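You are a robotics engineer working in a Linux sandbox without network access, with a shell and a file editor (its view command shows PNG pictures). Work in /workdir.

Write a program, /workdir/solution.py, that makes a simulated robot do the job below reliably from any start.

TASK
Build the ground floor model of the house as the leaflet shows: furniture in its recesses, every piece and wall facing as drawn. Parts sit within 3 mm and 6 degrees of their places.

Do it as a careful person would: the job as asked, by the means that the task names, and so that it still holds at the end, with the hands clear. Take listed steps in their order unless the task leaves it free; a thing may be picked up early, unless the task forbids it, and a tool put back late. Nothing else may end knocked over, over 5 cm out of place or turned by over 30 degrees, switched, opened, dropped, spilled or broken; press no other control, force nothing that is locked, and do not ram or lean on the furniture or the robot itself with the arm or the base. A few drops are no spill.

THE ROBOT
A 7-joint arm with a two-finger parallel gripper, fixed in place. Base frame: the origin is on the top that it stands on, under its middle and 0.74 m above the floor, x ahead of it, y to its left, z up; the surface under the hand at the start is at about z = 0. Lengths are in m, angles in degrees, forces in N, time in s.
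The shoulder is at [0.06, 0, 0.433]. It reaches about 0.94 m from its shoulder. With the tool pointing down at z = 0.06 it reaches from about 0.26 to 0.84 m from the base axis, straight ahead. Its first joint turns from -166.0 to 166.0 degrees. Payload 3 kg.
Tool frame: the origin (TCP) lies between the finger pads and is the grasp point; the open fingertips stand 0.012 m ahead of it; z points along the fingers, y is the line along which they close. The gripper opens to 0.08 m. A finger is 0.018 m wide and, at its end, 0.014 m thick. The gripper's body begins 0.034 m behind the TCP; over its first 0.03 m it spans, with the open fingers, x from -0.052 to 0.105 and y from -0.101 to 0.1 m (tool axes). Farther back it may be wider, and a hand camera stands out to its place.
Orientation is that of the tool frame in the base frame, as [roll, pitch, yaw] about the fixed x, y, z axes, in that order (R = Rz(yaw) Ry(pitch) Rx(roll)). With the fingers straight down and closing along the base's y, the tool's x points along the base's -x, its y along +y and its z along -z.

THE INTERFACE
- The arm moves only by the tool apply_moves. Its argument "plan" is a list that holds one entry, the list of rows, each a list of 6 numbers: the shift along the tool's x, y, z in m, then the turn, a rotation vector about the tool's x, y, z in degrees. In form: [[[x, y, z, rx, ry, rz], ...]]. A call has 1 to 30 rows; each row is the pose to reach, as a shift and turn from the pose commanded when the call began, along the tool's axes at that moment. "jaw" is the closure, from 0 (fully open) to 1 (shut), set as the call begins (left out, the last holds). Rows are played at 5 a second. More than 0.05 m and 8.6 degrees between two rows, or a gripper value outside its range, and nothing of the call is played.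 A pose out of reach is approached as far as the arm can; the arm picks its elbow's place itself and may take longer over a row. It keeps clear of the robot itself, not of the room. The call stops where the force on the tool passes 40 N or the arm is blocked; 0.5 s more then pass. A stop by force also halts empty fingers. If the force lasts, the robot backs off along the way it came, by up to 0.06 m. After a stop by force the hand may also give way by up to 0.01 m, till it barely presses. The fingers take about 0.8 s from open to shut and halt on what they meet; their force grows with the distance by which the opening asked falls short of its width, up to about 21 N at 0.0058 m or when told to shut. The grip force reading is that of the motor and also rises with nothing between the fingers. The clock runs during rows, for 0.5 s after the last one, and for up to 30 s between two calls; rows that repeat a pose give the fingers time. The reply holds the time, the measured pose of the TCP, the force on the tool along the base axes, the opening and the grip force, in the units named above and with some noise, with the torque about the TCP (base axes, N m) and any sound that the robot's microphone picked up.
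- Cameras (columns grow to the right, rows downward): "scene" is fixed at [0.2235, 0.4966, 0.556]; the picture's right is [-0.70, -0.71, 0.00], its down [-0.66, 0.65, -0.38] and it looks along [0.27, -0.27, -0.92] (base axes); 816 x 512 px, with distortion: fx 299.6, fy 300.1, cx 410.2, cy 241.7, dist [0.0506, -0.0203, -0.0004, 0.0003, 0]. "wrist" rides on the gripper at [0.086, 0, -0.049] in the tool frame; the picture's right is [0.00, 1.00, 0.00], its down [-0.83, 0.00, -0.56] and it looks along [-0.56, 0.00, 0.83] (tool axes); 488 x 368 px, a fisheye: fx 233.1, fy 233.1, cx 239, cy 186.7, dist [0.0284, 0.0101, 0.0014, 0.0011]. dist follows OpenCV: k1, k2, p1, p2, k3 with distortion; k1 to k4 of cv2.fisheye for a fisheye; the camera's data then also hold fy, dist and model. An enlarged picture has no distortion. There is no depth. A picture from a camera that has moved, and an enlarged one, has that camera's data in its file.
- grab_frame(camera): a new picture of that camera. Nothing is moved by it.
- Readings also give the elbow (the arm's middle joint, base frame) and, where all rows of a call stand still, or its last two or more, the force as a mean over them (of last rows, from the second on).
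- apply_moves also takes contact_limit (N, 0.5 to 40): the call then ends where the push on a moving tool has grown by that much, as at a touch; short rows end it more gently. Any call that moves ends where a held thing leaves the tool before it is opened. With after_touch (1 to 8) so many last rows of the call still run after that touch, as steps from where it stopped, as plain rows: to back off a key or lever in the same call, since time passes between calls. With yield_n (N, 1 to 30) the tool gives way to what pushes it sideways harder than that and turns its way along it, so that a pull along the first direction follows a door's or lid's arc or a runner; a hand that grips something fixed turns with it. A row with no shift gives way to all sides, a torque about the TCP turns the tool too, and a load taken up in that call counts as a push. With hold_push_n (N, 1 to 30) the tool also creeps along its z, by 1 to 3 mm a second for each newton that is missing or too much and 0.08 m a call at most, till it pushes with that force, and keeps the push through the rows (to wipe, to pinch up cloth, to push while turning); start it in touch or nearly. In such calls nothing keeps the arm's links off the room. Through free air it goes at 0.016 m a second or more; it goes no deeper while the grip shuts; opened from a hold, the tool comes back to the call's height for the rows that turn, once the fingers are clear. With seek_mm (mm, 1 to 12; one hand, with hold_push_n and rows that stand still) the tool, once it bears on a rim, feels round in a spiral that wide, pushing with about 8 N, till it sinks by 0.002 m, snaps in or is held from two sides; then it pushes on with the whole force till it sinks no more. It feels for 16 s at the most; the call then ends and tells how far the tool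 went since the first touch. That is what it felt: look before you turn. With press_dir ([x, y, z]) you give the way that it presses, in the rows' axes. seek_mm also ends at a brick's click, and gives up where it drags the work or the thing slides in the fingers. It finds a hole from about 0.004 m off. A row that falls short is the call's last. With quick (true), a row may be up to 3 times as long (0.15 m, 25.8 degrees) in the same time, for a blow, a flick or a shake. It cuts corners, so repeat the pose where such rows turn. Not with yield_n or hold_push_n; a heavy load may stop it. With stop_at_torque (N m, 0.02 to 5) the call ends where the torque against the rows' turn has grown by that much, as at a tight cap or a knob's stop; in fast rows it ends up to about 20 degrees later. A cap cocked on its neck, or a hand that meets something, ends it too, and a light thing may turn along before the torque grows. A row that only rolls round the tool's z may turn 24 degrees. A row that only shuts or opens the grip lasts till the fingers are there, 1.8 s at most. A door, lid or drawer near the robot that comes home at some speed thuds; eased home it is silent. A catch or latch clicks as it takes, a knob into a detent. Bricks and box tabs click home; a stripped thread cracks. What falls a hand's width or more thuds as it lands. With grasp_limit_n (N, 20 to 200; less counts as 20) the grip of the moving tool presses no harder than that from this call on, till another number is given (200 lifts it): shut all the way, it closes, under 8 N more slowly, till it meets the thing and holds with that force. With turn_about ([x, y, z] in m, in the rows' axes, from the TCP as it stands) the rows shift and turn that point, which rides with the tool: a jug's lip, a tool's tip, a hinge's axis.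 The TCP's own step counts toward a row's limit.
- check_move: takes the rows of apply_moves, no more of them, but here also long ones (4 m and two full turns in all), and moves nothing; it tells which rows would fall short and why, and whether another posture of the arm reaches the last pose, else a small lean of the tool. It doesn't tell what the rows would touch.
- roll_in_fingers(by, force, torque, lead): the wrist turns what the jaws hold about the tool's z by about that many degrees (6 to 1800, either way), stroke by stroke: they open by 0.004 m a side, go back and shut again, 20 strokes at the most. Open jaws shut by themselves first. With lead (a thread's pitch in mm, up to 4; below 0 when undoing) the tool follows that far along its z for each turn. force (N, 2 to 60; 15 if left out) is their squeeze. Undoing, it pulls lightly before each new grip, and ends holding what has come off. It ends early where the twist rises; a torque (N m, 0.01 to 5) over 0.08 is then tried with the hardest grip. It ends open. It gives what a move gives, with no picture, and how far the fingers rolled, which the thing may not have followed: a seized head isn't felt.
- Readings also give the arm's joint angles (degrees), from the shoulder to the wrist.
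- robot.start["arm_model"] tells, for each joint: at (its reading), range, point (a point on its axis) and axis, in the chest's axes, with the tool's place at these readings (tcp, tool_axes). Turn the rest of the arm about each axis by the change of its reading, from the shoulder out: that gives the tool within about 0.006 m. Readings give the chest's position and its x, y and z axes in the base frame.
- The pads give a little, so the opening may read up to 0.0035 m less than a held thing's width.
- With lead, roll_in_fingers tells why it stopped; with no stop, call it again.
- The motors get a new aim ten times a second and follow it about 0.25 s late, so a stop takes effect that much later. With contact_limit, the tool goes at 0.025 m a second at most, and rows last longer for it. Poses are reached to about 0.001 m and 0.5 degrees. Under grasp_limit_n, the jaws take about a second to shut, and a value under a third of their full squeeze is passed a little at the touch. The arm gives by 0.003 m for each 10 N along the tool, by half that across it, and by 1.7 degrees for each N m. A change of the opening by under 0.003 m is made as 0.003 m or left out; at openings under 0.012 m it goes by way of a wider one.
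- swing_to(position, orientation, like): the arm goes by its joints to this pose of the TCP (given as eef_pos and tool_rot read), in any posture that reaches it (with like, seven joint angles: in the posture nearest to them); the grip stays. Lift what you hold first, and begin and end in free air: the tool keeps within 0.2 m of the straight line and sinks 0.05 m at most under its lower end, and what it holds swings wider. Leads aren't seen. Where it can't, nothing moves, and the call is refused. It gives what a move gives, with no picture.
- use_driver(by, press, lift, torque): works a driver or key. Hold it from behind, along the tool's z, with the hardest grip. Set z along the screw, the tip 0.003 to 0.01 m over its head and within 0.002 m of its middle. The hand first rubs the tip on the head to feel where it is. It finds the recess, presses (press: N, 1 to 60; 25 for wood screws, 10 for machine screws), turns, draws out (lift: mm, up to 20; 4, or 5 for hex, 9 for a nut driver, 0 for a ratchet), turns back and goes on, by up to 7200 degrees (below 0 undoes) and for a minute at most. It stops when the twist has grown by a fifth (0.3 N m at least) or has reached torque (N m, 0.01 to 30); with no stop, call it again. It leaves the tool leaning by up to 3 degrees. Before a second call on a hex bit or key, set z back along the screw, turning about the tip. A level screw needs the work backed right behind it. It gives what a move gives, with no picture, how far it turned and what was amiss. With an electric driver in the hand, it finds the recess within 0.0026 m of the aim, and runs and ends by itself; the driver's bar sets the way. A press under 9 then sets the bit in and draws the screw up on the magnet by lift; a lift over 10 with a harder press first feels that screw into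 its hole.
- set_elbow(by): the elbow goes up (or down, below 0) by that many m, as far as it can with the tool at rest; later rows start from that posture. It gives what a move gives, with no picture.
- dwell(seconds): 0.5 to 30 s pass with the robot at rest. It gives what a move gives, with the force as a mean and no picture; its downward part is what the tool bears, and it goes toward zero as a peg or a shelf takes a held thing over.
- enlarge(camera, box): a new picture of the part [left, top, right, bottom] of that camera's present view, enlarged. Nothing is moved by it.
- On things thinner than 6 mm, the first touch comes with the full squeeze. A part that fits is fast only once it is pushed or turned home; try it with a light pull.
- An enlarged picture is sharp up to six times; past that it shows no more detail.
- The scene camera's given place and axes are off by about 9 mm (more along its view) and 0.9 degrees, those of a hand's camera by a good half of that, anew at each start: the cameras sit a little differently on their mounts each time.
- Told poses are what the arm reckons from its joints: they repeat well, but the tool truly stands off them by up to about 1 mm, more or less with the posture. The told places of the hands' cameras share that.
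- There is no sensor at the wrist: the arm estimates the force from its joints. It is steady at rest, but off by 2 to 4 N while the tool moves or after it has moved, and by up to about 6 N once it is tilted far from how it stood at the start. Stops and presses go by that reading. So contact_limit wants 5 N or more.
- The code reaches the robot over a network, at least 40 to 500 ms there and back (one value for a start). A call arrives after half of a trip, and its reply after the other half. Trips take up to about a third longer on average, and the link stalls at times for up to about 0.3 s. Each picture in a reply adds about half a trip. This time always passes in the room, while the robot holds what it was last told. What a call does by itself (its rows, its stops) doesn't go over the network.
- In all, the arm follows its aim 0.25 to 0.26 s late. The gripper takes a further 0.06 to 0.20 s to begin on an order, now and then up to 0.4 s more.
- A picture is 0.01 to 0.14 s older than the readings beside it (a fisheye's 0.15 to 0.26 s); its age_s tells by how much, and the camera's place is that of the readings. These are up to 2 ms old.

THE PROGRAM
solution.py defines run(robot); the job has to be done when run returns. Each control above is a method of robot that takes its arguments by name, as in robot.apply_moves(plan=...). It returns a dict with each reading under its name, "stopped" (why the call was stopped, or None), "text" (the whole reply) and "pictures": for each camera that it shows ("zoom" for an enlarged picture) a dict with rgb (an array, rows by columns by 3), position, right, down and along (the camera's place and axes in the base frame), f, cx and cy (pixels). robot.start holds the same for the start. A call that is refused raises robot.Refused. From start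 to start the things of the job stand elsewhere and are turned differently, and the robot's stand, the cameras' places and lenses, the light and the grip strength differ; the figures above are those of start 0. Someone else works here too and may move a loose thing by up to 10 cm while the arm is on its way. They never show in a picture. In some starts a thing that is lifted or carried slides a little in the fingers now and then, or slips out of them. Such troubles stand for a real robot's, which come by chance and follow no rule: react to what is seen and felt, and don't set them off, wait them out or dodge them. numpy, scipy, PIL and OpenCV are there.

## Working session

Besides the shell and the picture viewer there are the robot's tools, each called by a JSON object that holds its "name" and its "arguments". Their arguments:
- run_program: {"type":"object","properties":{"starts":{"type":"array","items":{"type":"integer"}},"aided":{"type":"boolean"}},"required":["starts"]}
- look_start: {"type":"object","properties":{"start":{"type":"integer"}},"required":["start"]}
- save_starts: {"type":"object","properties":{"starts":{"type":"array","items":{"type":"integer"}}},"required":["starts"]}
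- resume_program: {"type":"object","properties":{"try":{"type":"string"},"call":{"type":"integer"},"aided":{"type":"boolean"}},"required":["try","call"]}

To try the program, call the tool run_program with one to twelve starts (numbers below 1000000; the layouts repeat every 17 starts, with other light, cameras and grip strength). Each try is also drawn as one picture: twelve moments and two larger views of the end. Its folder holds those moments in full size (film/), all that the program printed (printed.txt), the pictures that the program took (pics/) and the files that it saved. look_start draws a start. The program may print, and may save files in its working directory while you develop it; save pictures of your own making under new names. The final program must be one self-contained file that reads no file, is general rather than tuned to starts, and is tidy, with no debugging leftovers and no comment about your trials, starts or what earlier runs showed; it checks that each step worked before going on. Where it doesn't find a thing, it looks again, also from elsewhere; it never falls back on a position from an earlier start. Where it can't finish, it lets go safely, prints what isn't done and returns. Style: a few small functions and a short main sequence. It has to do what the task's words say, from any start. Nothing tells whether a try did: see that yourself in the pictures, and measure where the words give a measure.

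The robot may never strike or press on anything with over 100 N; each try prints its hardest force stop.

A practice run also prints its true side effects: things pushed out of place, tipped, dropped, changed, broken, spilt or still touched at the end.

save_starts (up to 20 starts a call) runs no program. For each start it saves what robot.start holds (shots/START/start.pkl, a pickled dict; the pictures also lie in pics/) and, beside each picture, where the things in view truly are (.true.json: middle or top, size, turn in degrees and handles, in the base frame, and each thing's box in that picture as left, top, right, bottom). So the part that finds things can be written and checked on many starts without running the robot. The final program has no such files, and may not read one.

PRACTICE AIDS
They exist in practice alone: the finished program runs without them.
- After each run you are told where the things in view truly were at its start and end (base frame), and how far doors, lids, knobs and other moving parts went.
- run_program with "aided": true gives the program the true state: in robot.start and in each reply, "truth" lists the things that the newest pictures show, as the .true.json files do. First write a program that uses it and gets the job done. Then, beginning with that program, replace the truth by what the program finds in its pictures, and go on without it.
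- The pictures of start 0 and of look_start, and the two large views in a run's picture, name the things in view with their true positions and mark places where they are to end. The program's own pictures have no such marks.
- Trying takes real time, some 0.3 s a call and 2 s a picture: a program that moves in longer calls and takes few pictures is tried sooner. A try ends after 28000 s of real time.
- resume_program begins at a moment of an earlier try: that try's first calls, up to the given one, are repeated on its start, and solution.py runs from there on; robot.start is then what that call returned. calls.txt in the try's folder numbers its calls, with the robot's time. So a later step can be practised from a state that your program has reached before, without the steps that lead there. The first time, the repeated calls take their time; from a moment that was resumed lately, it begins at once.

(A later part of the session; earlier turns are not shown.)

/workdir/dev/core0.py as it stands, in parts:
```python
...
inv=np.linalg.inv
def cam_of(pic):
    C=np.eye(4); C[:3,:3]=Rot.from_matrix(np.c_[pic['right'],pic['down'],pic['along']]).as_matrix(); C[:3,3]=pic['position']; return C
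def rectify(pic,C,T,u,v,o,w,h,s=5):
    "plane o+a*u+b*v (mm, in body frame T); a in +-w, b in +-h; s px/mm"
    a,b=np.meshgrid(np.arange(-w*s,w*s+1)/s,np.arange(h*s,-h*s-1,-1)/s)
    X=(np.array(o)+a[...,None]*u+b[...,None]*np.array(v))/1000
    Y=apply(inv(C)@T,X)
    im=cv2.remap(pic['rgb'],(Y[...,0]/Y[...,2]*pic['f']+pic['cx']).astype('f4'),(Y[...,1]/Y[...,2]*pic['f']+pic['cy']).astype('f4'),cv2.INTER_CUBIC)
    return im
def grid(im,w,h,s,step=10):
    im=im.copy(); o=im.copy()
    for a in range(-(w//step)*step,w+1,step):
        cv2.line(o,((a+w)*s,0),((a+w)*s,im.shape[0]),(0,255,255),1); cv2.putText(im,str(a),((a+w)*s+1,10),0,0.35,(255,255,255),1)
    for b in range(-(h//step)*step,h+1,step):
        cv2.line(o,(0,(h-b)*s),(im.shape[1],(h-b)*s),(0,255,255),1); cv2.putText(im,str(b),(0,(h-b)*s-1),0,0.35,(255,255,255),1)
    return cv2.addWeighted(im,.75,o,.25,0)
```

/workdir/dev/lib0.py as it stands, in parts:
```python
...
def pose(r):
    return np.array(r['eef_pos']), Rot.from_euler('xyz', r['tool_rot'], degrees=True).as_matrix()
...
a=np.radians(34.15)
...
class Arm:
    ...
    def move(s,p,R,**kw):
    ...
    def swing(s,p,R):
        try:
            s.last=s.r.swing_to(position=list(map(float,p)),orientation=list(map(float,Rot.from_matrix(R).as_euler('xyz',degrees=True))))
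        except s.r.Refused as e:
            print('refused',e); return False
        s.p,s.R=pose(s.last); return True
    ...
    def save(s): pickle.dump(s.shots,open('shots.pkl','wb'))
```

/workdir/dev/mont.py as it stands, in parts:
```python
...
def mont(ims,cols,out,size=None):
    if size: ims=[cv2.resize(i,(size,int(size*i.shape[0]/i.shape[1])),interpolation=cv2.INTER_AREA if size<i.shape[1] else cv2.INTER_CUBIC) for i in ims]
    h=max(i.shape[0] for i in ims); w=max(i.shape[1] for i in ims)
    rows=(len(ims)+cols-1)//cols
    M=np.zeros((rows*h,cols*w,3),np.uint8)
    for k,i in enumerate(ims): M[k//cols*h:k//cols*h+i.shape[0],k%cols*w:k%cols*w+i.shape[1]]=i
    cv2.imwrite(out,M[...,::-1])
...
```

View /workdir/pics/a.png

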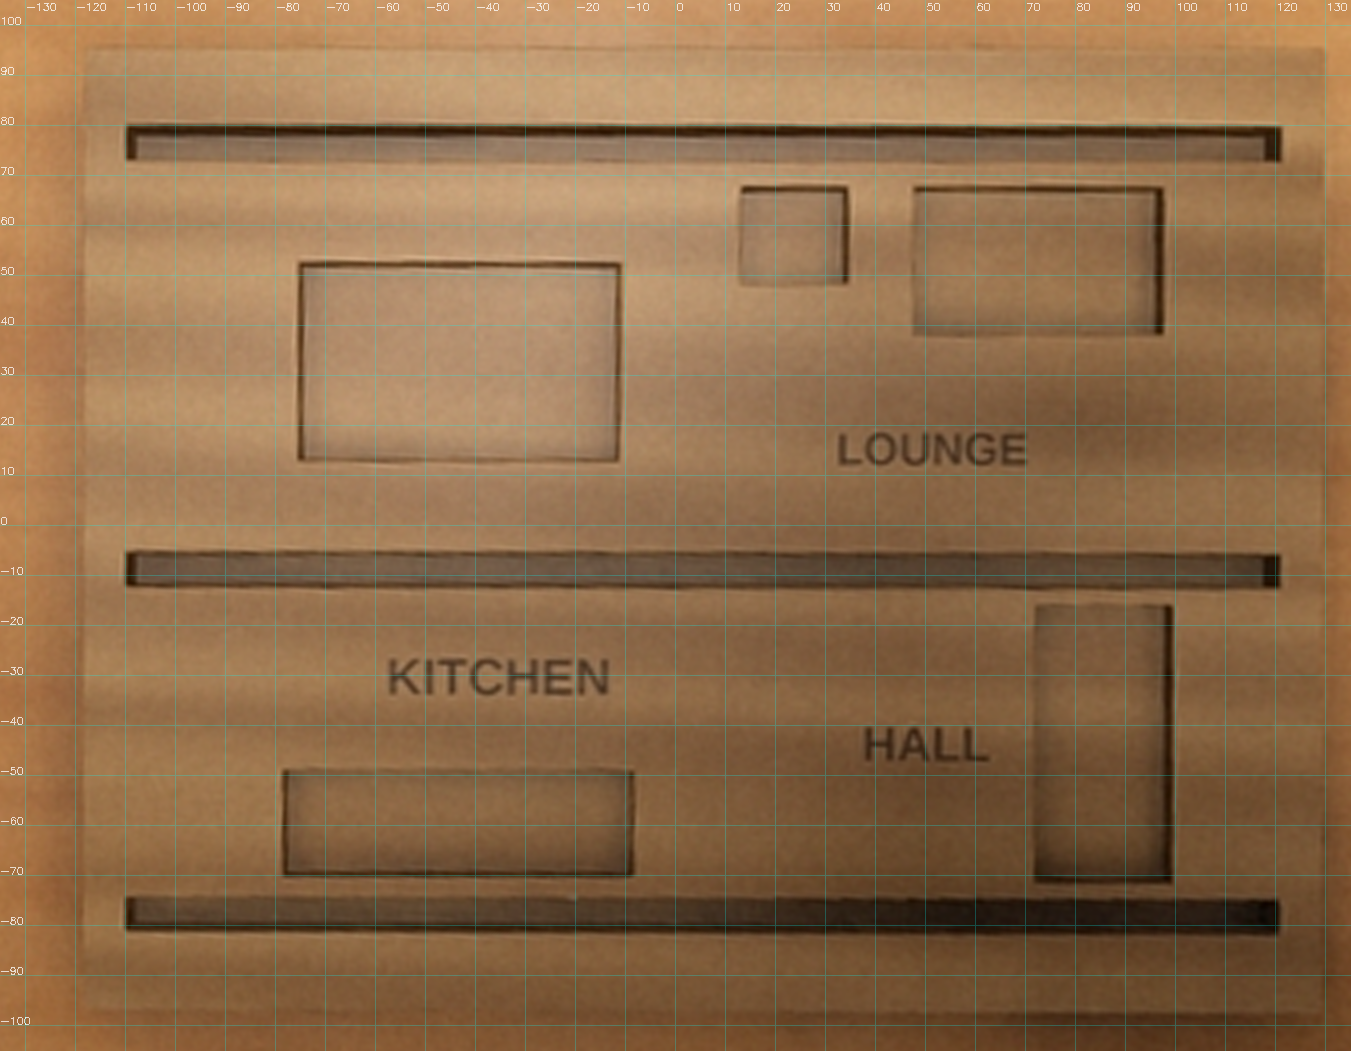

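```bash
cd /workdir; cat dev/lib0.py > solution.py; cat >> solution.py <<'EOF'
def szoom(A,sc,target,half,tag):
    Rc=np.c_[sc['right'],sc['down'],sc['along']]; v=Rc.T@(np.array(target)-sc['position'])
    u=np.array([sc['cx'],sc['cy']])+sc['f']*v[:2]/v[2]; h=sc['f']*half/v[2]
    box=[int(max(0,u[0]-h)),int(max(0,u[1]-h)),int(min(816,u[0]+h)),int(min(512,u[1]+h))]
    pic=A.r.enlarge(camera='scene',box=box)['pictures']['zoom']; pic['tool']=pose(A.last); pic['tag']=tag; pic['q']=A.last['joint angles']; A.shots.append(pic); print(len(A.shots)-1,tag,box,pic['f'],pic['rgb'].shape)
def run(robot):
    A=Arm(robot); sc=robot.start['pictures']['scene']
    szoom(A,sc,[0,0,0.08],0.3,'stand')
    szoom(A,sc,[0.46,0.57,0.13],0.3,'leaf')
    tcp=np.array([0.5,-0.15,0.35]); v=tcp+[0,0,0.1]-sc['position']; v/=np.linalg.norm(v)
    z=np.array([0,0,-1.]); z-=v*(v@z); z/=np.linalg.norm(z)
    for y in (v,np.cross(z,v),-np.cross(z,v)):
        R=np.c_[np.cross(y,z),y,z]
        if A.swing(tcp,R):
            A.move(tcp,R)
            szoom(A,sc,tcp-0.12*z,0.2,'hand'); szoom(A,sc,tcp-0.02*z,0.07,'hand')
    A.swing([0.45,0.1,0.3],np.diag([-1,1,-1.]))
    for k in range(3):
        A.move(A.p+[0.03,0.02,0],A.R)
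        for j in range(4):
            r=A.last
            pic=robot.enlarge(camera='wrist',box=[120,230,360,368])['pictures']['zoom']
            p,R=pose(r)
            print(A.p.round(4),r['eef_pos'],r['tool_rot'],r['joint angles'],pic['position'],pic['along'],(R.T@(pic['position']-p)).round(4),r['force'])
            A.last=robot.dwell(seconds=0.5)
    for jaw in (0,0.3,0.6,0.8,0.9,1):
        A.last=robot.apply_moves(plan=[[[0]*6]*4],jaw=jaw); print(jaw,A.last['grip_width'],A.last['finger_force'])
        pic=robot.enlarge(camera='wrist',box=[120,230,360,368])['pictures']['zoom']; pic['tool']=pose(A.last); pic['w']=A.last['grip_width']; A.shots.append(pic)
    A.save()
EOF
```

```text
(no output)
```

{"name": "run_program", "arguments": {"starts": [6], "aided": true}}

```text
start 6: the program ran to its end; ended at 46 s after 54 calls; force stops 0; side effects: none; picture: runs/006_start6/film.png
truly, at the start (base frame, m): model base middle [0.497, 0.292, 0.009], turned 78.0 degrees; front door wall middle [0.12, 0.305, 0.04], turned 1.0 degrees; spine wall middle [0.119, 0.355, 0.04], turned 1.0 degrees; lounge wall middle [0.119, 0.405, 0.04], turned 1.0 degrees; kitchen wall middle [0.767, 0.297, 0.036], turned 1.0 degrees; patio door wall middle [0.766, 0.347, 0.036], turned 1.0 degrees; gable wall middle [0.766, 0.397, 0.036], turned 1.0 degrees; model table middle [0.278, 0.259, 0.015], turned 91.0 degrees; model kitchen middle [0.302, 0.08, 0.017], turned -33.0 degrees; model cabinet middle [0.722, 0.094, 0.029], turned -39.0 degrees; model sofa middle [0.767, 0.252, 0.025], turned -93.0 degrees; model staircase middle [0.884, 0.197, 0.034], turned 104.0 degrees; parts board middle [0.12, 0.3, 0.009], turned 1.0 degrees; leaflet middle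 [0.462, 0.576, 0.133], turned 2.0 degrees
truly, at the end (base frame, m): model base middle [0.497, 0.292, 0.009], turned 78.0 degrees; front door wall middle [0.12, 0.305, 0.04], turned 1.0 degrees; spine wall middle [0.119, 0.355, 0.04], turned 1.0 degrees; lounge wall middle [0.119, 0.405, 0.04], turned 1.0 degrees; kitchen wall middle [0.767, 0.297, 0.036], turned 1.0 degrees; patio door wall middle [0.766, 0.347, 0.036], turned 1.0 degrees; gable wall middle [0.766, 0.397, 0.036], turned 1.0 degrees; model table middle [0.278, 0.259, 0.015], turned 91.0 degrees; model kitchen middle [0.302, 0.08, 0.017], turned -33.0 degrees; model cabinet middle [0.722, 0.094, 0.029], turned -39.0 degrees; model sofa middle [0.767, 0.252, 0.025], turned -93.0 degrees; model staircase middle [0.884, 0.197, 0.034], turned 104.0 degrees; parts board middle [0.767, 0.292, 0.009], turned 1.0 degrees
8 0.1194 0.3495] [ 0.5599 -0.0012 -0.8285] [ 0.0866 -0.0009 -0.0493] [-2.9, 0.3, 0.8]
[0.4801 0.1201 0.3003] [0.48, 0.1201, 0.2998] [-179.8, 0.0, -179.7] [-40.6, -12.0, 57.9, 147.8, 15.7, 39.9, 4.2] [0.3936 0.1192 0.3493] [ 5.613e-01 -1.000e-04 -8.276e-01] [ 0.0864 -0.0006 -0.0495] [-3.1, 0.6, 0.6]
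[0.4801 0.1201 0.3003] [0.48, 0.1201, 0.2998] [-179.8, -0.1, -179.7] [-40.6, -12.0, 57.9, 147.8, 15.7, 39.9, 4.2] [0.3936 0.1192 0.3493] [ 5.613e-01 -1.000e-04 -8.276e-01] [ 0.0865 -0.0006 -0.0493] [-3.0, 0.4, 0.7]
[0.4801 0.1201 0.3003] [0.48, 0.1201, 0.2998] [-179.8, -0.1, -179.7] [-40.6, -12.0, 57.9, 147.8, 15.7, 39.9, 4.2] [0.3936 0.1192 0.3493] [ 5.613e-01 -1.000e-04 -8.276e-01] [ 0.0865 -0.0006 -0.0493] [-2.9, 0.3, 0.4]
[0.5101 0.1401 0.3003] [0.51, 0.1401, 0.3] [-179.7, -0.2, -179.8] [-45.5, -2.6, 63.0, 141.6, 3.2, 40.0, 14.8] [0.4237 0.1395 0.3501] [ 0.5604 -0.0018 -0.8282] [ 0.0865 -0.0006 -0.0498] [-1.0, -0.1, 0.0]
[0.5101 0.1401 0.3003] [0.5101, 0.1399, 0.3003] [-179.8, 0.0, -179.7] [-45.4, -2.8, 62.9, 141.7, 3.7, 39.8, 14.3] [0.4235 0.1394 0.3499] [ 0.5614 -0.     -0.8275] [ 0.0866 -0.0002 -0.0496] [-0.9, 0.9, -1.0]
[0.5101 0.1401 0.3003] [0.5101, 0.1399, 0.3003] [-179.8, -0.1, -179.7] [-45.4, -2.8, 62.9, 141.7, 3.7, 39.8, 14.3] [0.4235 0.1394 0.3499] [ 0.5614 -0.     -0.8275] [ 0.0867 -0.0002 -0.0494] [-1.0, 0.8, -0.8]
[0.5101 0.1401 0.3003] [0.5101, 0.1399, 0.3003] [-179.8, 0.0, -179.7] [-45.4, -2.8, 62.9, 141.7, 3.7, 39.8, 14.3] [0.4235 0.1394 0.3499] [ 0.5614 -0.     -0.8275] [ 0.0866 -0.0002 -0.0496] [-1.2, 0.6, -0.8]
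[0.5401 0.1601 0.3003] [0.5406, 0.1602, 0.3005] [-179.7, -0.1, -179.8] [-43.6, 8.7, 62.0, 134.6, -11.7, 42.2, 26.7] [0.4543 0.1595 0.3492] [ 0.5605 -0.0013 -0.8282] [ 0.0864 -0.0007 -0.0485] [-1.2, -0.5, 1.3]
[0.5401 0.1601 0.3003] [0.5408, 0.1599, 0.3001] [-179.8, -0.1, -179.7] [-43.7, 8.7, 62.0, 134.7, -11.7, 41.9, 26.6] [0.4541 0.1596 0.3493] [ 5.617e-01 -3.000e-04 -8.274e-01] [ 0.0868 -0.     -0.049 ] [-1.6, -0.1, 0.8]
[0.5401 0.1601 0.3003] [0.5408, 0.1599, 0.3001] [-179.8, -0.1, -179.7] [-43.7, 8.7, 62.0, 134.7, -11.7, 41.9, 26.6] [0.4542 0.1596 0.3492] [ 5.616e-01 -3.000e-04 -8.275e-01] [ 0.0867 -0.     -0.0489] [-1.8, -0.4, 0.8]
[0.5401 0.1601 0.3003] [0.5408, 0.1599, 0.3001] [-179.8, -0.1, -179.7] [-43.7, 8.7, 62.0, 134.7, -11.7, 41.9, 26.6] [0.4541 0.1596 0.3492] [ 5.616e-01 -2.000e-04 -8.275e-01] [ 0.0868 -0.     -0.0489] [-1.4, -0.2, 0.9]
0 0.08 0.1
0.3 0.0559 0.0
0.6 0.0319 0.0
0.8 0.0161 0.0
0.9 0.0079 0.1
1 0.0 18.5
```

```bash
cd /workdir; head -12 runs/006_start6/printed.txt | cut -c1-250; cat > dev/t2.py <<'EOF'
import sys; sys.path.insert(0,'/workdir/dev')
from core0 import *; import pickle; from mont import mont
S=pickle.load(open('/workdir/runs/006_start6/shots.pkl','rb'))
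ims=[]
for i,s in enumerate(S):
    if s.get('tag')=='hand' and i%2==0:
        p,R=s['tool']; T=np.eye(4); T[:3,:3]=R; T[:3,3]=p
        u=(1,0,0) if i==2 else (0,1,0)
        ims.append(grid(rectify(s,cam_of(s),T,np.array(u),(0,0,-1),(0,0,-120),130,160,2),130,160,2,20))
ims+= [S[0]['rgb'][:,:521],S[-6]['rgb'],S[-2]['rgb']]
mont(ims,3,'/workdir/pics/a.png')
EOF
python3 dev/t2.py
```

```text
0 stand [149, 240, 439, 512] 746.8 (510, 816, 3)
1 leaf [422, 190, 612, 380] 1054.2 (510, 816, 3)
2 hand [429, 64, 751, 385] 626.3 (510, 816, 3)
3 hand [525, 248, 636, 360] 1794.2 (510, 816, 3)
4 hand [429, 64, 751, 385] 626.3 (510, 816, 3)
5 hand [525, 248, 636, 360] 1794.2 (510, 816, 3)
6 hand [429, 64, 751, 385] 626.3 (510, 816, 3)
7 hand [525, 248, 636, 360] 1794.2 (510, 816, 3)
[0.4801 0.1201 0.3003] [0.4802, 0.1203, 0.2999] [-179.7, -0.2, -179.8] [-40.8, -11.9, 58.1, 147.6, 15.4, 40.1, 4.5] [0.3938 0.1194 0.3495] [ 0.5599 -0.0012 -0.8285] [ 0.0866 -0.0009 -0.0493] [-2.9, 0.3, 0.8]
[0.4801 0.1201 0.3003] [0.48, 0.1201, 0.2998] [-179.8, 0.0, -179.7] [-40.6, -12.0, 57.9, 147.8, 15.7, 39.9, 4.2] [0.3936 0.1192 0.3493] [ 5.613e-01 -1.000e-04 -8.276e-01] [ 0.0864 -0.0006 -0.0495] [-3.1, 0.6, 0.6]
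[0.4801 0.1201 0.3003] [0.48, 0.1201, 0.2998] [-179.8, -0.1, -179.7] [-40.6, -12.0, 57.9, 147.8, 15.7, 39.9, 4.2] [0.3936 0.1192 0.3493] [ 5.613e-01 -1.000e-04 -8.276e-01] [ 0.0865 -0.0006 -0.0493] [-3.0, 0.4, 0.7]
[0.4801 0.1201 0.3003] [0.48, 0.1201, 0.2998] [-179.8, -0.1, -179.7] [-40.6, -12.0, 57.9, 147.8, 15.7, 39.9, 4.2] [0.3936 0.1192 0.3493] [ 5.613e-01 -1.000e-04 -8.276e-01] [ 0.0865 -0.0006 -0.0493] [-2.9, 0.3, 0.4]
```

View /workdir/pics/a.png

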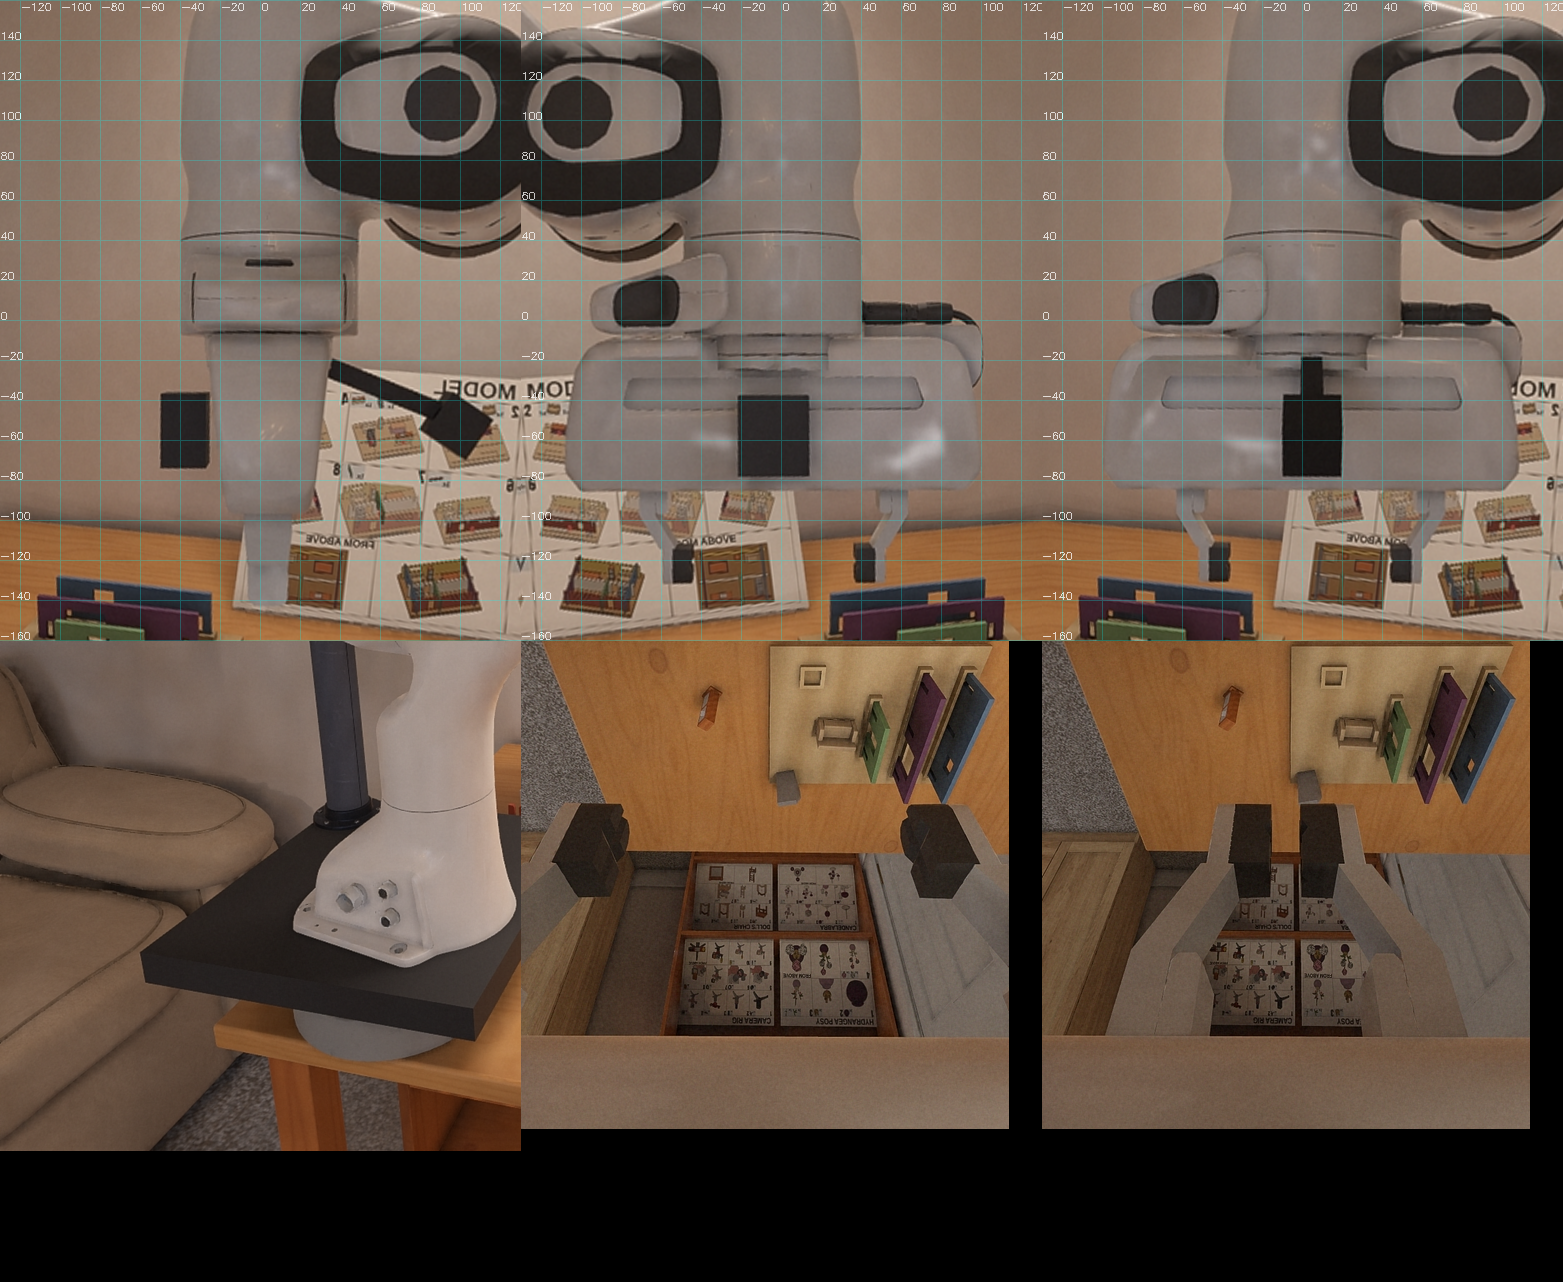

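```bash
cd /workdir
cat > dev/core1.py <<'EOF'
import numpy as np, cv2
from scipy.spatial.transform import Rotation as Rot
from numpy.linalg import inv, norm
MM = 1e-3

def frame(p=(0, 0, 0), turn=(0, 0, 0)):
    T = np.eye(4)
    T[:3, :3], T[:3, 3] = Rot.from_rotvec(turn, degrees=True).as_matrix(), p
    return T

def apply(T, X):
    return X @ np.swapaxes(T[..., :3, :3], -1, -2) + (T[..., None, :3, 3] if T.ndim > 2 else T[:3, 3])

def carve(box, hole):
    box, rest = box.copy(), []
    if (np.minimum(box[:, 1], hole[:, 1]) <= np.maximum(box[:, 0], hole[:, 0])).any():
        return [box]
    for a in (2, 1, 0):
        for side, sign in ((0, 1), (1, -1)):
            if sign * box[a, side] < sign * hole[a, side]:
                rest.append(box.copy())
                rest[-1][a, 1 - side] = box[a, side] = hole[a, side]
    return rest

class Shape:
    def __init__(self, step, *blocks):
        solids = []
        for colour, *span in blocks:
            box = np.reshape(span, (3, 2)) * MM
            solids = [(c, b) for c, old in solids for b in carve(old, box)] + [(colour, box)] * bool(colour)
        self.colours = [None] + sorted({c for c, _ in solids})
        self.paint = np.array([self.colours.index(c) for c, _ in solids])
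        self.lo, self.hi = np.array([b for _, b in solids]).transpose(2, 0, 1)
        low, high = self.lo.min(0), self.hi.max(0)
        self.size, self.middle = high - low, (high + low) / 2
        cuts = [np.unique(np.r_[self.lo[:, a], self.hi[:, a]]) for a in range(3)]
        runs = [np.linspace(low[a], high[a], 2 * int(np.ceil(self.size[a] / step / MM)) + 1)[1::2] + 3e-5 for a in range(3)]
        edges, faces, eps = [], [], np.eye(3) * 1e-5
        for a in range(3):
            b, c = (a + 1) % 3, (a + 2) % 3
            P = np.stack(np.meshgrid(*[runs[i] if i == a else cuts[i] for i in range(3)]), -1).reshape(-1, 3)
            ring = np.array([self.label(P + s * eps[b] + t * eps[c]) for s, t in ((1, 1), (1, -1), (-1, -1), (-1, 1))])
            filled = (ring > 0).sum(0)
            real = (filled % 2 == 1) | (filled == 2) & (ring.sum(0) != 2 * ring.max(0))
            edges.append(np.c_[P[real], np.tile(np.eye(3)[a], (real.sum(), 1)), filled[real]])
            P = np.stack(np.meshgrid(*[cuts[i] if i == a else runs[i] for i in range(3)]), -1).reshape(-1, 3)
            under, over = self.label(P - eps[a]), self.label(P + eps[a])
            real = (under > 0) != (over > 0)
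            faces.append(np.c_[P, np.sign(under - over)[:, None] * np.eye(3)[a], under + over][real])
        self.edges, self.faces = np.vstack(edges), np.vstack(faces)

    def label(self, P):
        inside = ((P[:, None] > self.lo) & (P[:, None] < self.hi)).all(2)
        return (inside * self.paint).max(1)

    def hides(self, eye, P, slack=0.4 * MM):
        ray = P - eye + 1e-12
        a, b = (self.lo - eye)[:, None] / ray, (self.hi - eye)[:, None] / ray
        enter, leave = np.minimum(a, b).max(2), np.maximum(a, b).min(2)
        return ((enter < leave - 1e-6) & (leave > 0) & (enter < 1 - slack / norm(ray, axis=1))).any(0)

class View:
    def __init__(self, pic, fix=np.eye(4)):
        self.told = frame(pic['position'])
        self.told[:3, :3] = Rot.from_matrix(np.c_[pic['right'], pic['down'], pic['along']]).as_matrix()
        self.pose = self.told @ fix
        self.rgb, self.f, self.centre = pic['rgb'], pic['f'], np.array([pic['cx'], pic['cy']])
        r, g, b = np.log(cv2.GaussianBlur(self.rgb.astype('f4'), (0, 0), 0.8) + 12).transpose(2, 0, 1)
        self.tone = np.dstack([(r + g + b) / 3, r - g, g - b])
        self.limit = np.array(self.rgb.shape[1::-1]) - 4

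    def pixels(self, X):
        Y = apply(inv(self.pose), X)
        return Y[..., :2] / np.maximum(Y[..., 2:], 1e-3) * self.f + self.centre

    def sees(self, X, bodies):
        u = self.pixels(X)
        seen = ((u > 3) & (u < self.limit)).all(1)
        for shape, T in bodies:
            back = inv(T)
            seen[seen] = ~shape.hides(apply(back, self.pose[:3, 3]), apply(back, X[seen]))
        return seen

    def edge_offsets(self, X, D, reach):
        u = self.pixels(X)
        t = self.pixels(X + D * MM) - u
        t /= norm(t, axis=1, keepdims=True) + 1e-9
        n = t[:, ::-1] * [1, -1]
        k = np.arange(-int(reach) - 2, int(reach) + 3)
        at = (u[:, None, None] + k[:, None, None] * n[:, None, None] + np.arange(-3, 4, 1.5)[:, None] * t[:, None, None]).astype('f4')
        strip = cv2.remap(self.tone, at.reshape(len(u), -1, 2), None, cv2.INTER_LINEAR, borderMode=cv2.BORDER_REPLICATE)
        strip = strip.reshape(len(u), len(k), -1, 3).mean(2)
        g = norm(strip[:, 2:] - strip[:, :-2], axis=2)
        left, mid, right = g[:, :-2], g[:, 1:-1], g[:, 2:]
        peak = (mid >= left) & (mid > right)
        merit = peak * mid / (mid + 0.06) * np.exp(-(k[2:-2] / reach) ** 2 * 1.5)
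        i = np.arange(len(u)), merit.argmax(1)
        offset = k[2:-2][i[1]] + 0.5 * (left[i] - right[i]) / np.minimum(left[i] - 2 * mid[i] + right[i], -1e-6) * peak[i]
        return n, offset, peak[i] * mid[i] ** 2 / (mid[i] ** 2 + 0.04 ** 2)

def fit(shape, T, views, others=(), reaches=(12, 8, 5, 3, 2, 2), prior=np.zeros(6)):
    for reach in reaches:
        rows, mid = [], apply(T, shape.middle)
        for v in views:
            X, D = apply(T, shape.edges[:, :3]), shape.edges[:, 3:6] @ T[:3, :3].T
            seen = v.sees(X, [(shape, T), *others])
            if not seen.any(): continue
            X, D = X[seen], D[seen]
            n, offset, w = v.edge_offsets(X, D, reach)
            Y = apply(inv(v.pose), X)
            G = np.c_[n, -(n * Y[:, :2]).sum(1) / Y[:, 2]] * (v.f / Y[:, 2:]) @ v.pose[:3, :3].T
            rows.append(np.c_[G, np.cross(X - mid, G), offset, w])
        rows = np.vstack(rows)
        J, r, w = rows[:, :6], rows[:, 6], rows[:, 7]
        step = np.zeros(6)
        for _ in range(4):
            W = w / (1 + ((r - J @ step) / (0.3 * reach)) ** 2)
            step = np.linalg.solve(J.T * W @ J + np.diag([1e4] * 3 + [10] * 3), J.T * W @ r)
        T = frame(mid + step[:3], np.degrees(step[3:])) @ frame(-mid) @ T
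    e = r - J @ step
    return T, (w * np.exp(-e ** 2 / 2)).mean(), np.sqrt((W * e * e).sum() / W.sum())

def overlay(v, bodies, scale=2, others=()):
    im = cv2.resize(v.rgb, None, fx=scale, fy=scale, interpolation=cv2.INTER_CUBIC)
    for shape, T in bodies:
        X = apply(T, shape.edges[:, :3])
        for u in v.pixels(X[v.sees(X, list(bodies)+list(others))]):
            cv2.circle(im, tuple(((u + .5) * scale * 16 - 8).astype(int)), 16, (0, 255, 255), -1, cv2.LINE_AA, 4)
    return im
EOF
cat > dev/t3.py <<'EOF'
import sys; sys.path.insert(0,'/workdir/dev')
from core1 import *; import pickle; from mont import mont
import core0
S=pickle.load(open('/workdir/runs/005_start9/shots.pkl','rb'))
def rec(x,y,a,b,d=3,c=.7): return (None,x-a/2-c,x+a/2+c,y-b/2-c,y+b/2+c,18-d,18)
BASE=[('base',-122,122,-95,95,0,18),rec(0,76,226,6,7,.5),rec(0,-8,226,6,7,.5),rec(0,-76,226,6,7,.5),rec(-48,33,62,38),rec(18,58,20,18),rec(66,53,48,28),rec(78.5,-42,26,54),rec(-48,-58,68,20)]
base=Shape(3,*BASE); print(len(base.lo),len(base.edges),len(base.faces))
T0=frame((0.424,0.24,0),(0,0,3))
ims=[]
for i in range(8):
    v=View(S[i]); T=frame((.005,-.001,.005))@T0
    T,sc,rms=fit(base,T,[v],reaches=(25,16,12,8,5,3,2,2,2))
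    print(i,(T[:3,3]*1e3).round(2),Rot.from_matrix(T[:3,:3]).as_rotvec(degrees=True).round(2),round(sc,2),round(rms,2))
    if i in (1,2,3,4): ims.append(overlay(v,[(base,T)],1.6))
mont(ims,2,'/workdir/pics/a.png')
EOF
python3 dev/t3.py
```

```text
30 2152 14226
0 [429.07 239.33   4.14] [ 0.13 -0.21  2.89] 0.8 0.38
1 [429.24 239.54   3.85] [-0.12 -0.14  2.9 ] 0.77 0.38
2 [429.38 239.14   6.17] [-1.24 -0.67  2.91] 0.78 0.45
3 [429.29 239.71   4.76] [0.2  0.06 2.83] 0.77 0.42
4 [429.1  239.27   4.46] [-0.85 -0.64  2.85] 0.76 0.48
5 [424.79 242.7    5.84] [0.3  0.19 2.94] 0.77 0.37
6 [426.35 239.44   5.73] [ 0.02 -0.18  2.95] 0.82 0.33
7 [420.74 240.75   5.09] [-0.18  0.23  2.9 ] 0.84 0.34
```

View /workdir/pics/a.png

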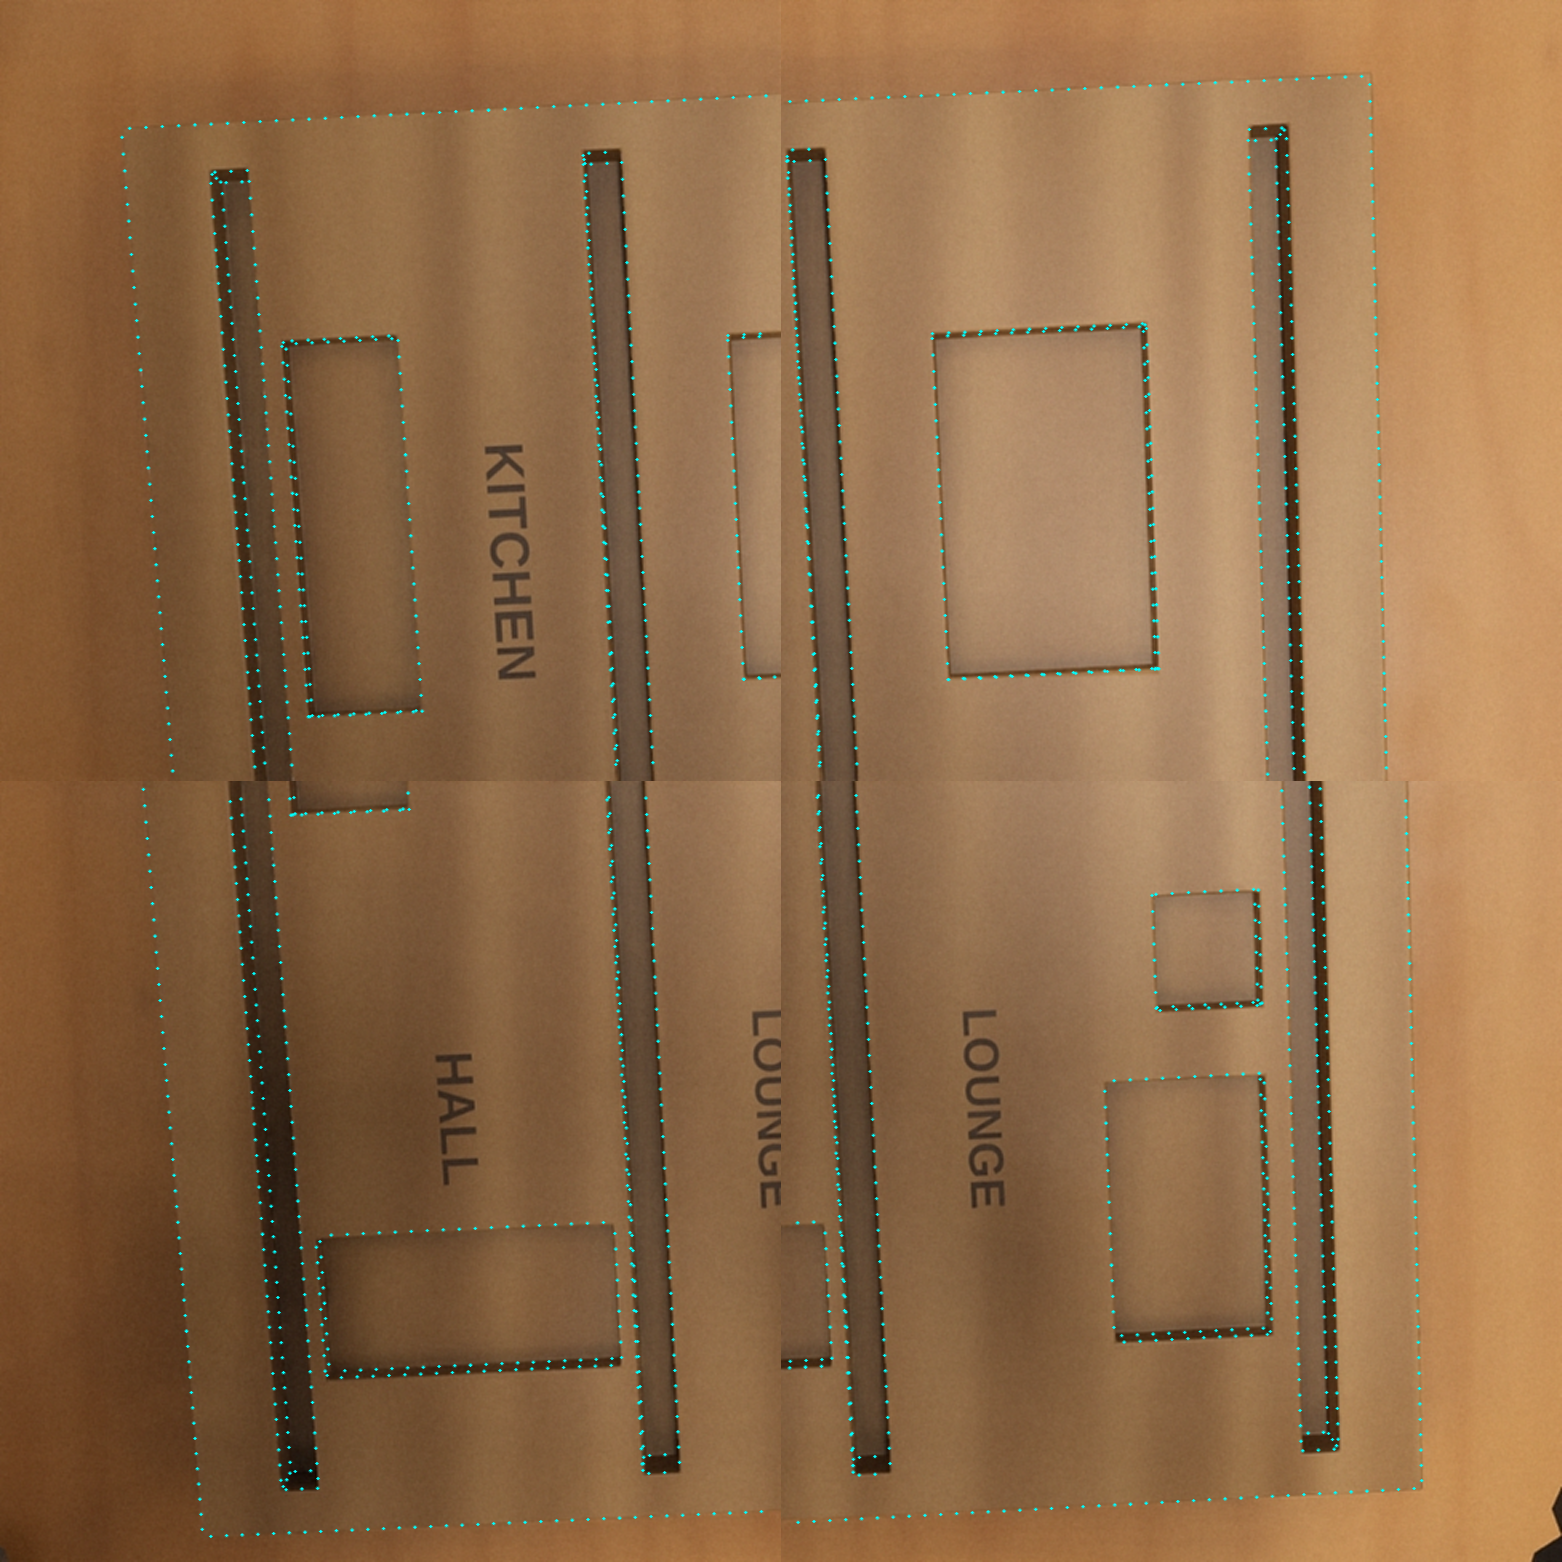

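```bash
cd /workdir; cat > dev/dims.py <<'EOF'
import sys; sys.path.insert(0,'/workdir/dev')
from core1 import *
def bundle(blocks,groups,step=1.5,fixed=(),sig=2.0,reaches=(6,4,3,2,2,2),pix=False,verbose=True,tprior=None):
    """groups: list of [T, views, others]. Fits the cut planes."""
    blocks=[list(b) for b in blocks]; orig=[list(b) for b in blocks]
    keys=sorted({(k//2,b[1+k]) for b in orig for k in range(6)}); val={k:float(k[1]) for k in keys}
    nk=len(keys); n=nk+6*len(groups)+2; off=np.zeros(2)
    for reach in reaches:
        blocks=[[b[0]]+[val[(k//2,b[1+k])] for k in range(6)] for b in orig]
        sh=Shape(step,*blocks); Js=[];rs=[];ws=[]
        for gi,(T,views,others) in enumerate(groups):
            mid=apply(T,sh.middle)
            for v in views:
                X, D = apply(T, sh.edges[:, :3]), sh.edges[:, 3:6] @ T[:3, :3].T
                seen = v.sees(X, [(sh, T),*others]); X,D,E=X[seen],D[seen],sh.edges[seen]
                if not len(X): continue
                nn,o,w=v.edge_offsets(X,D,reach); Y=apply(inv(v.pose),X)
                G = np.c_[nn, -(nn * Y[:, :2]).sum(1) / Y[:, 2]] * (v.f / Y[:, 2:]) @ v.pose[:3, :3].T
                J=np.zeros((len(X),n),'f4'); J[:,nk+6*gi:nk+6*gi+6]=np.c_[G*MM,np.cross(X-mid,G)*np.pi/180]; Gl=G@T[:3,:3]*MM
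                for ki,k in enumerate(keys):
                    m=(abs(E[:,k[0]]/MM-val[k])<1e-4)&(E[:,3+k[0]]==0); J[m,ki]=Gl[m,k[0]]
                J[:,-2:]=nn*pix
                Js.append(J);rs.append(o);ws.append(w)
        J=np.vstack(Js);r=np.concatenate(rs);w=np.concatenate(ws)
        P=np.r_[[1e6 if k in fixed else 10/sig**2 for k in keys],np.tile(tprior if tprior is not None else np.ones(6)*.01,len(groups)),1,1]
        d0=np.r_[[k[1]-val[k] for k in keys],np.zeros(n-nk)]; s=np.zeros(n)
        for _ in range(4):
            W=w/(1+((r-J@s)/(0.35*reach))**2); A=(J.T*W)@J
            s=np.linalg.solve(A+np.diag(P),(J.T*W)@r+P*d0)
        for ki,k in enumerate(keys): val[k]+=s[ki]
        for gi,g in enumerate(groups):
            mid=apply(g[0],sh.middle); d=s[nk+6*gi:][:6]; g[0]=frame(mid+d[:3]*MM,d[3:])@frame(-mid)@g[0]
            for v in g[1]: v.centre=v.centre+s[-2:]
        off+=s[-2:]
    if verbose:
        for a in range(3): print('xyz'[a],' '.join(f'{k[1]:g}>{val[k]:.2f}'+('?' if A[ki,ki]<20 else '') for ki,k in enumerate(keys) if k[0]==a))
        print('rms',np.sqrt((W*(r-J@s)**2).sum()/W.sum()).round(3),'pix',off.round(2))
    return sh
EOF
cat > dev/t4.py <<'EOF'
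from dims import *; import pickle
from scipy.optimize import least_squares
S=pickle.load(open('/workdir/runs/005_start9/shots.pkl','rb'))
def rec(x,y,a,b,d=3,c=.7): return (None,x-a/2-c,x+a/2+c,y-b/2-c,y+b/2+c,18-d,18)
BASE=[('base',-122,122,-95,95,0,18),rec(0,76,226,6,7,.5),rec(0,-8,226,6,7,.5),rec(0,-76,226,6,7,.5),rec(-48,33,62,38),rec(18,58,20,18),rec(66,53,48,28),rec(78.5,-42,26,54),rec(-48,-58,68,20)]
base=Shape(3,*BASE)
T0=frame((0.424,0.24,0),(0,0,3)); G=[]
for ids in ([0,1,2,3,4],[5],[6],[7]):
    V=[View(S[i]) for i in ids]
    G.append([fit(base,frame((.002,0,.005))@T0,V[:1],reaches=(25,16,12,8,5,3,2,2,2))[0],V,[]])
bundle(BASE,G,fixed=[(0,-122),(0,122),(1,-95),(1,95),(2,18)],pix=True,step=2)
corners=np.array([[x,y,18] for x in (-100,100) for y in (-80,80)])*MM
def res(p):
    F=frame(p[:3]*MM,p[3:6]); B=frame(p[6:9]*MM,p[9:12])@T0
    return np.concatenate([(apply(V[0].told@F@inv(V[0].told)@T,corners)-apply(B,corners)).ravel() for T,V,_ in G])/MM
o=least_squares(lambda p: np.r_[res(p),p[8]*3,p[9:11]*10,p[:3]*.05,p[3:6]*.5],np.zeros(12)); print(o.x.round(2)); print(res(o.x).reshape(4,-1,3).mean(1).round(2))
np.save('/workdir/dev/fix005.npy',frame(o.x[:3]*MM,o.x[3:6]))
EOF
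cd dev; python3 t4.py
```

```text
x -122>-122.00 -113.5>-113.98 -82.7>-82.67 -79.7>-80.07 -16.3>-16.05 -13.3>-13.12 7.3>7.18 28.7>29.10 41.3>41.23 64.8>65.28 90.7>91.00 92.2>92.82 113.5>114.05 122>122.00
y -95>-95.00 -79.5>-79.51 -72.5>-72.59 -69.7>-69.87 -68.7>-69.51 -47.3>-47.25 -14.3>-14.38 -11.5>-11.74 -4.5>-4.36 13.3>13.29 38.3>38.29 48.3>48.21 52.7>53.47 67.7>67.84 72.5>72.61 79.5>79.79 95>95.00
z 0>3.32 11>10.65 15>14.08 18>18.00
rms 0.328 pix [-0.32 -0.32]
[-0.08 -3.97  3.4   0.27  0.09 -0.4   1.51 -2.36 -0.01 -0.04 -0.    0.33]
[[ 0.06 -0.04 -0.17]
 [-0.17 -0.05  0.29]
 [ 0.02 -0.02 -0.1 ]
 [ 0.09  0.11 -0.04]]
```

```bash
cd /workdir/dev; sed -i "s/np.array(\[pic\['cx'\], pic\['cy'\]\])/np.array([pic['cx'], pic['cy']]) - 0.5/" core1.py
python3 - <<'EOF'
import re
s=open('t4.py').read()
s=s.replace("def rec(x,y,a,b,d=3,c=.7): return (None,x-a/2-c,x+a/2+c,y-b/2-c,y+b/2+c,18-d,18)","def rec(x,y,a,b,d=4,c=.9,e=0): return (None,round(x-a/2-c-e,2),round(x+a/2+c+e,2),round(y-b/2-c,2),round(y+b/2+c,2),18-d,18)")
s=s.replace("6,7,.5)","6,7,.6,.4)").replace("rec(78.5","rec(79").replace("rec(66,53,","rec(66,53.01,")
open('t4.py','w').write(s)
EOF
python3 t4.py
cat > t5.py <<'EOF'
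from dims import *; import pickle; import core0; from mont import mont
S=pickle.load(open('/workdir/runs/005_start9/shots.pkl','rb')); F=np.load('fix005.npy')
for s in S: s['cx']-=.5; s['cy']-=.5
def R(i,T,u,v,o,w,h,s): return core0.grid(core0.rectify(S[i],View(S[i],F).pose,T,np.array(u),v,o,w,h,s),w,h,s)
X,Z=(1,0,0),(0,0,1)
ims=[R(25,frame((.124,.318,.008),(0,0,3)),X,Z,(0,-3,30),120,40,6),R(25,frame((.121,.368,.008),(0,0,3)),X,Z,(0,-3,30),120,40,6),R(25,frame((.118,.418,.008),(0,0,3)),X,Z,(0,-3,30),120,40,6)]
cv2.imwrite('/workdir/pics/a.png',np.vstack(ims)[...,::-1])
ims=[R(22,frame((.705,y,.008)),X,Z,(0,-3,30),100,36,6) for y in (.3,.35,.4)]
cv2.imwrite('/workdir/pics/b.png',np.vstack(ims)[...,::-1])
EOF
python3 t5.py
```

```text
x -122>-122.00 -114>-113.99 -82.9>-82.69 -79.9>-79.85 -16.1>-16.02 -13.1>-13.10 7.1>7.22 28.9>28.94 41.1>41.23 65.1>65.29 90.9>91.05 92.9>92.91 114>114.06 122>122.00
y -95>-95.00 -79.6>-79.52 -72.4>-72.58 -69.9>-69.66 -68.9>-68.56 -47.1>-47.22 -14.1>-14.35 -11.6>-11.72 -4.4>-4.34 13.1>13.32 38.11>38.30 48.1>48.22 52.9>53.55 67.9>68.43 67.91>67.90 72.4>72.62 79.6>79.79 95>95.00
z 0>3.31 11>10.65 14>13.71 18>18.00
rms 0.323 pix [0.17 0.27]
[ 0.   -3.85  3.37  0.28  0.07 -0.36  1.33 -2.07 -0.01 -0.03 -0.    0.28]
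[[ 0.07 -0.05 -0.17]
 [-0.16 -0.03  0.24]
 [ 0.   -0.02 -0.09]
 [ 0.09  0.1  -0.  ]]
```

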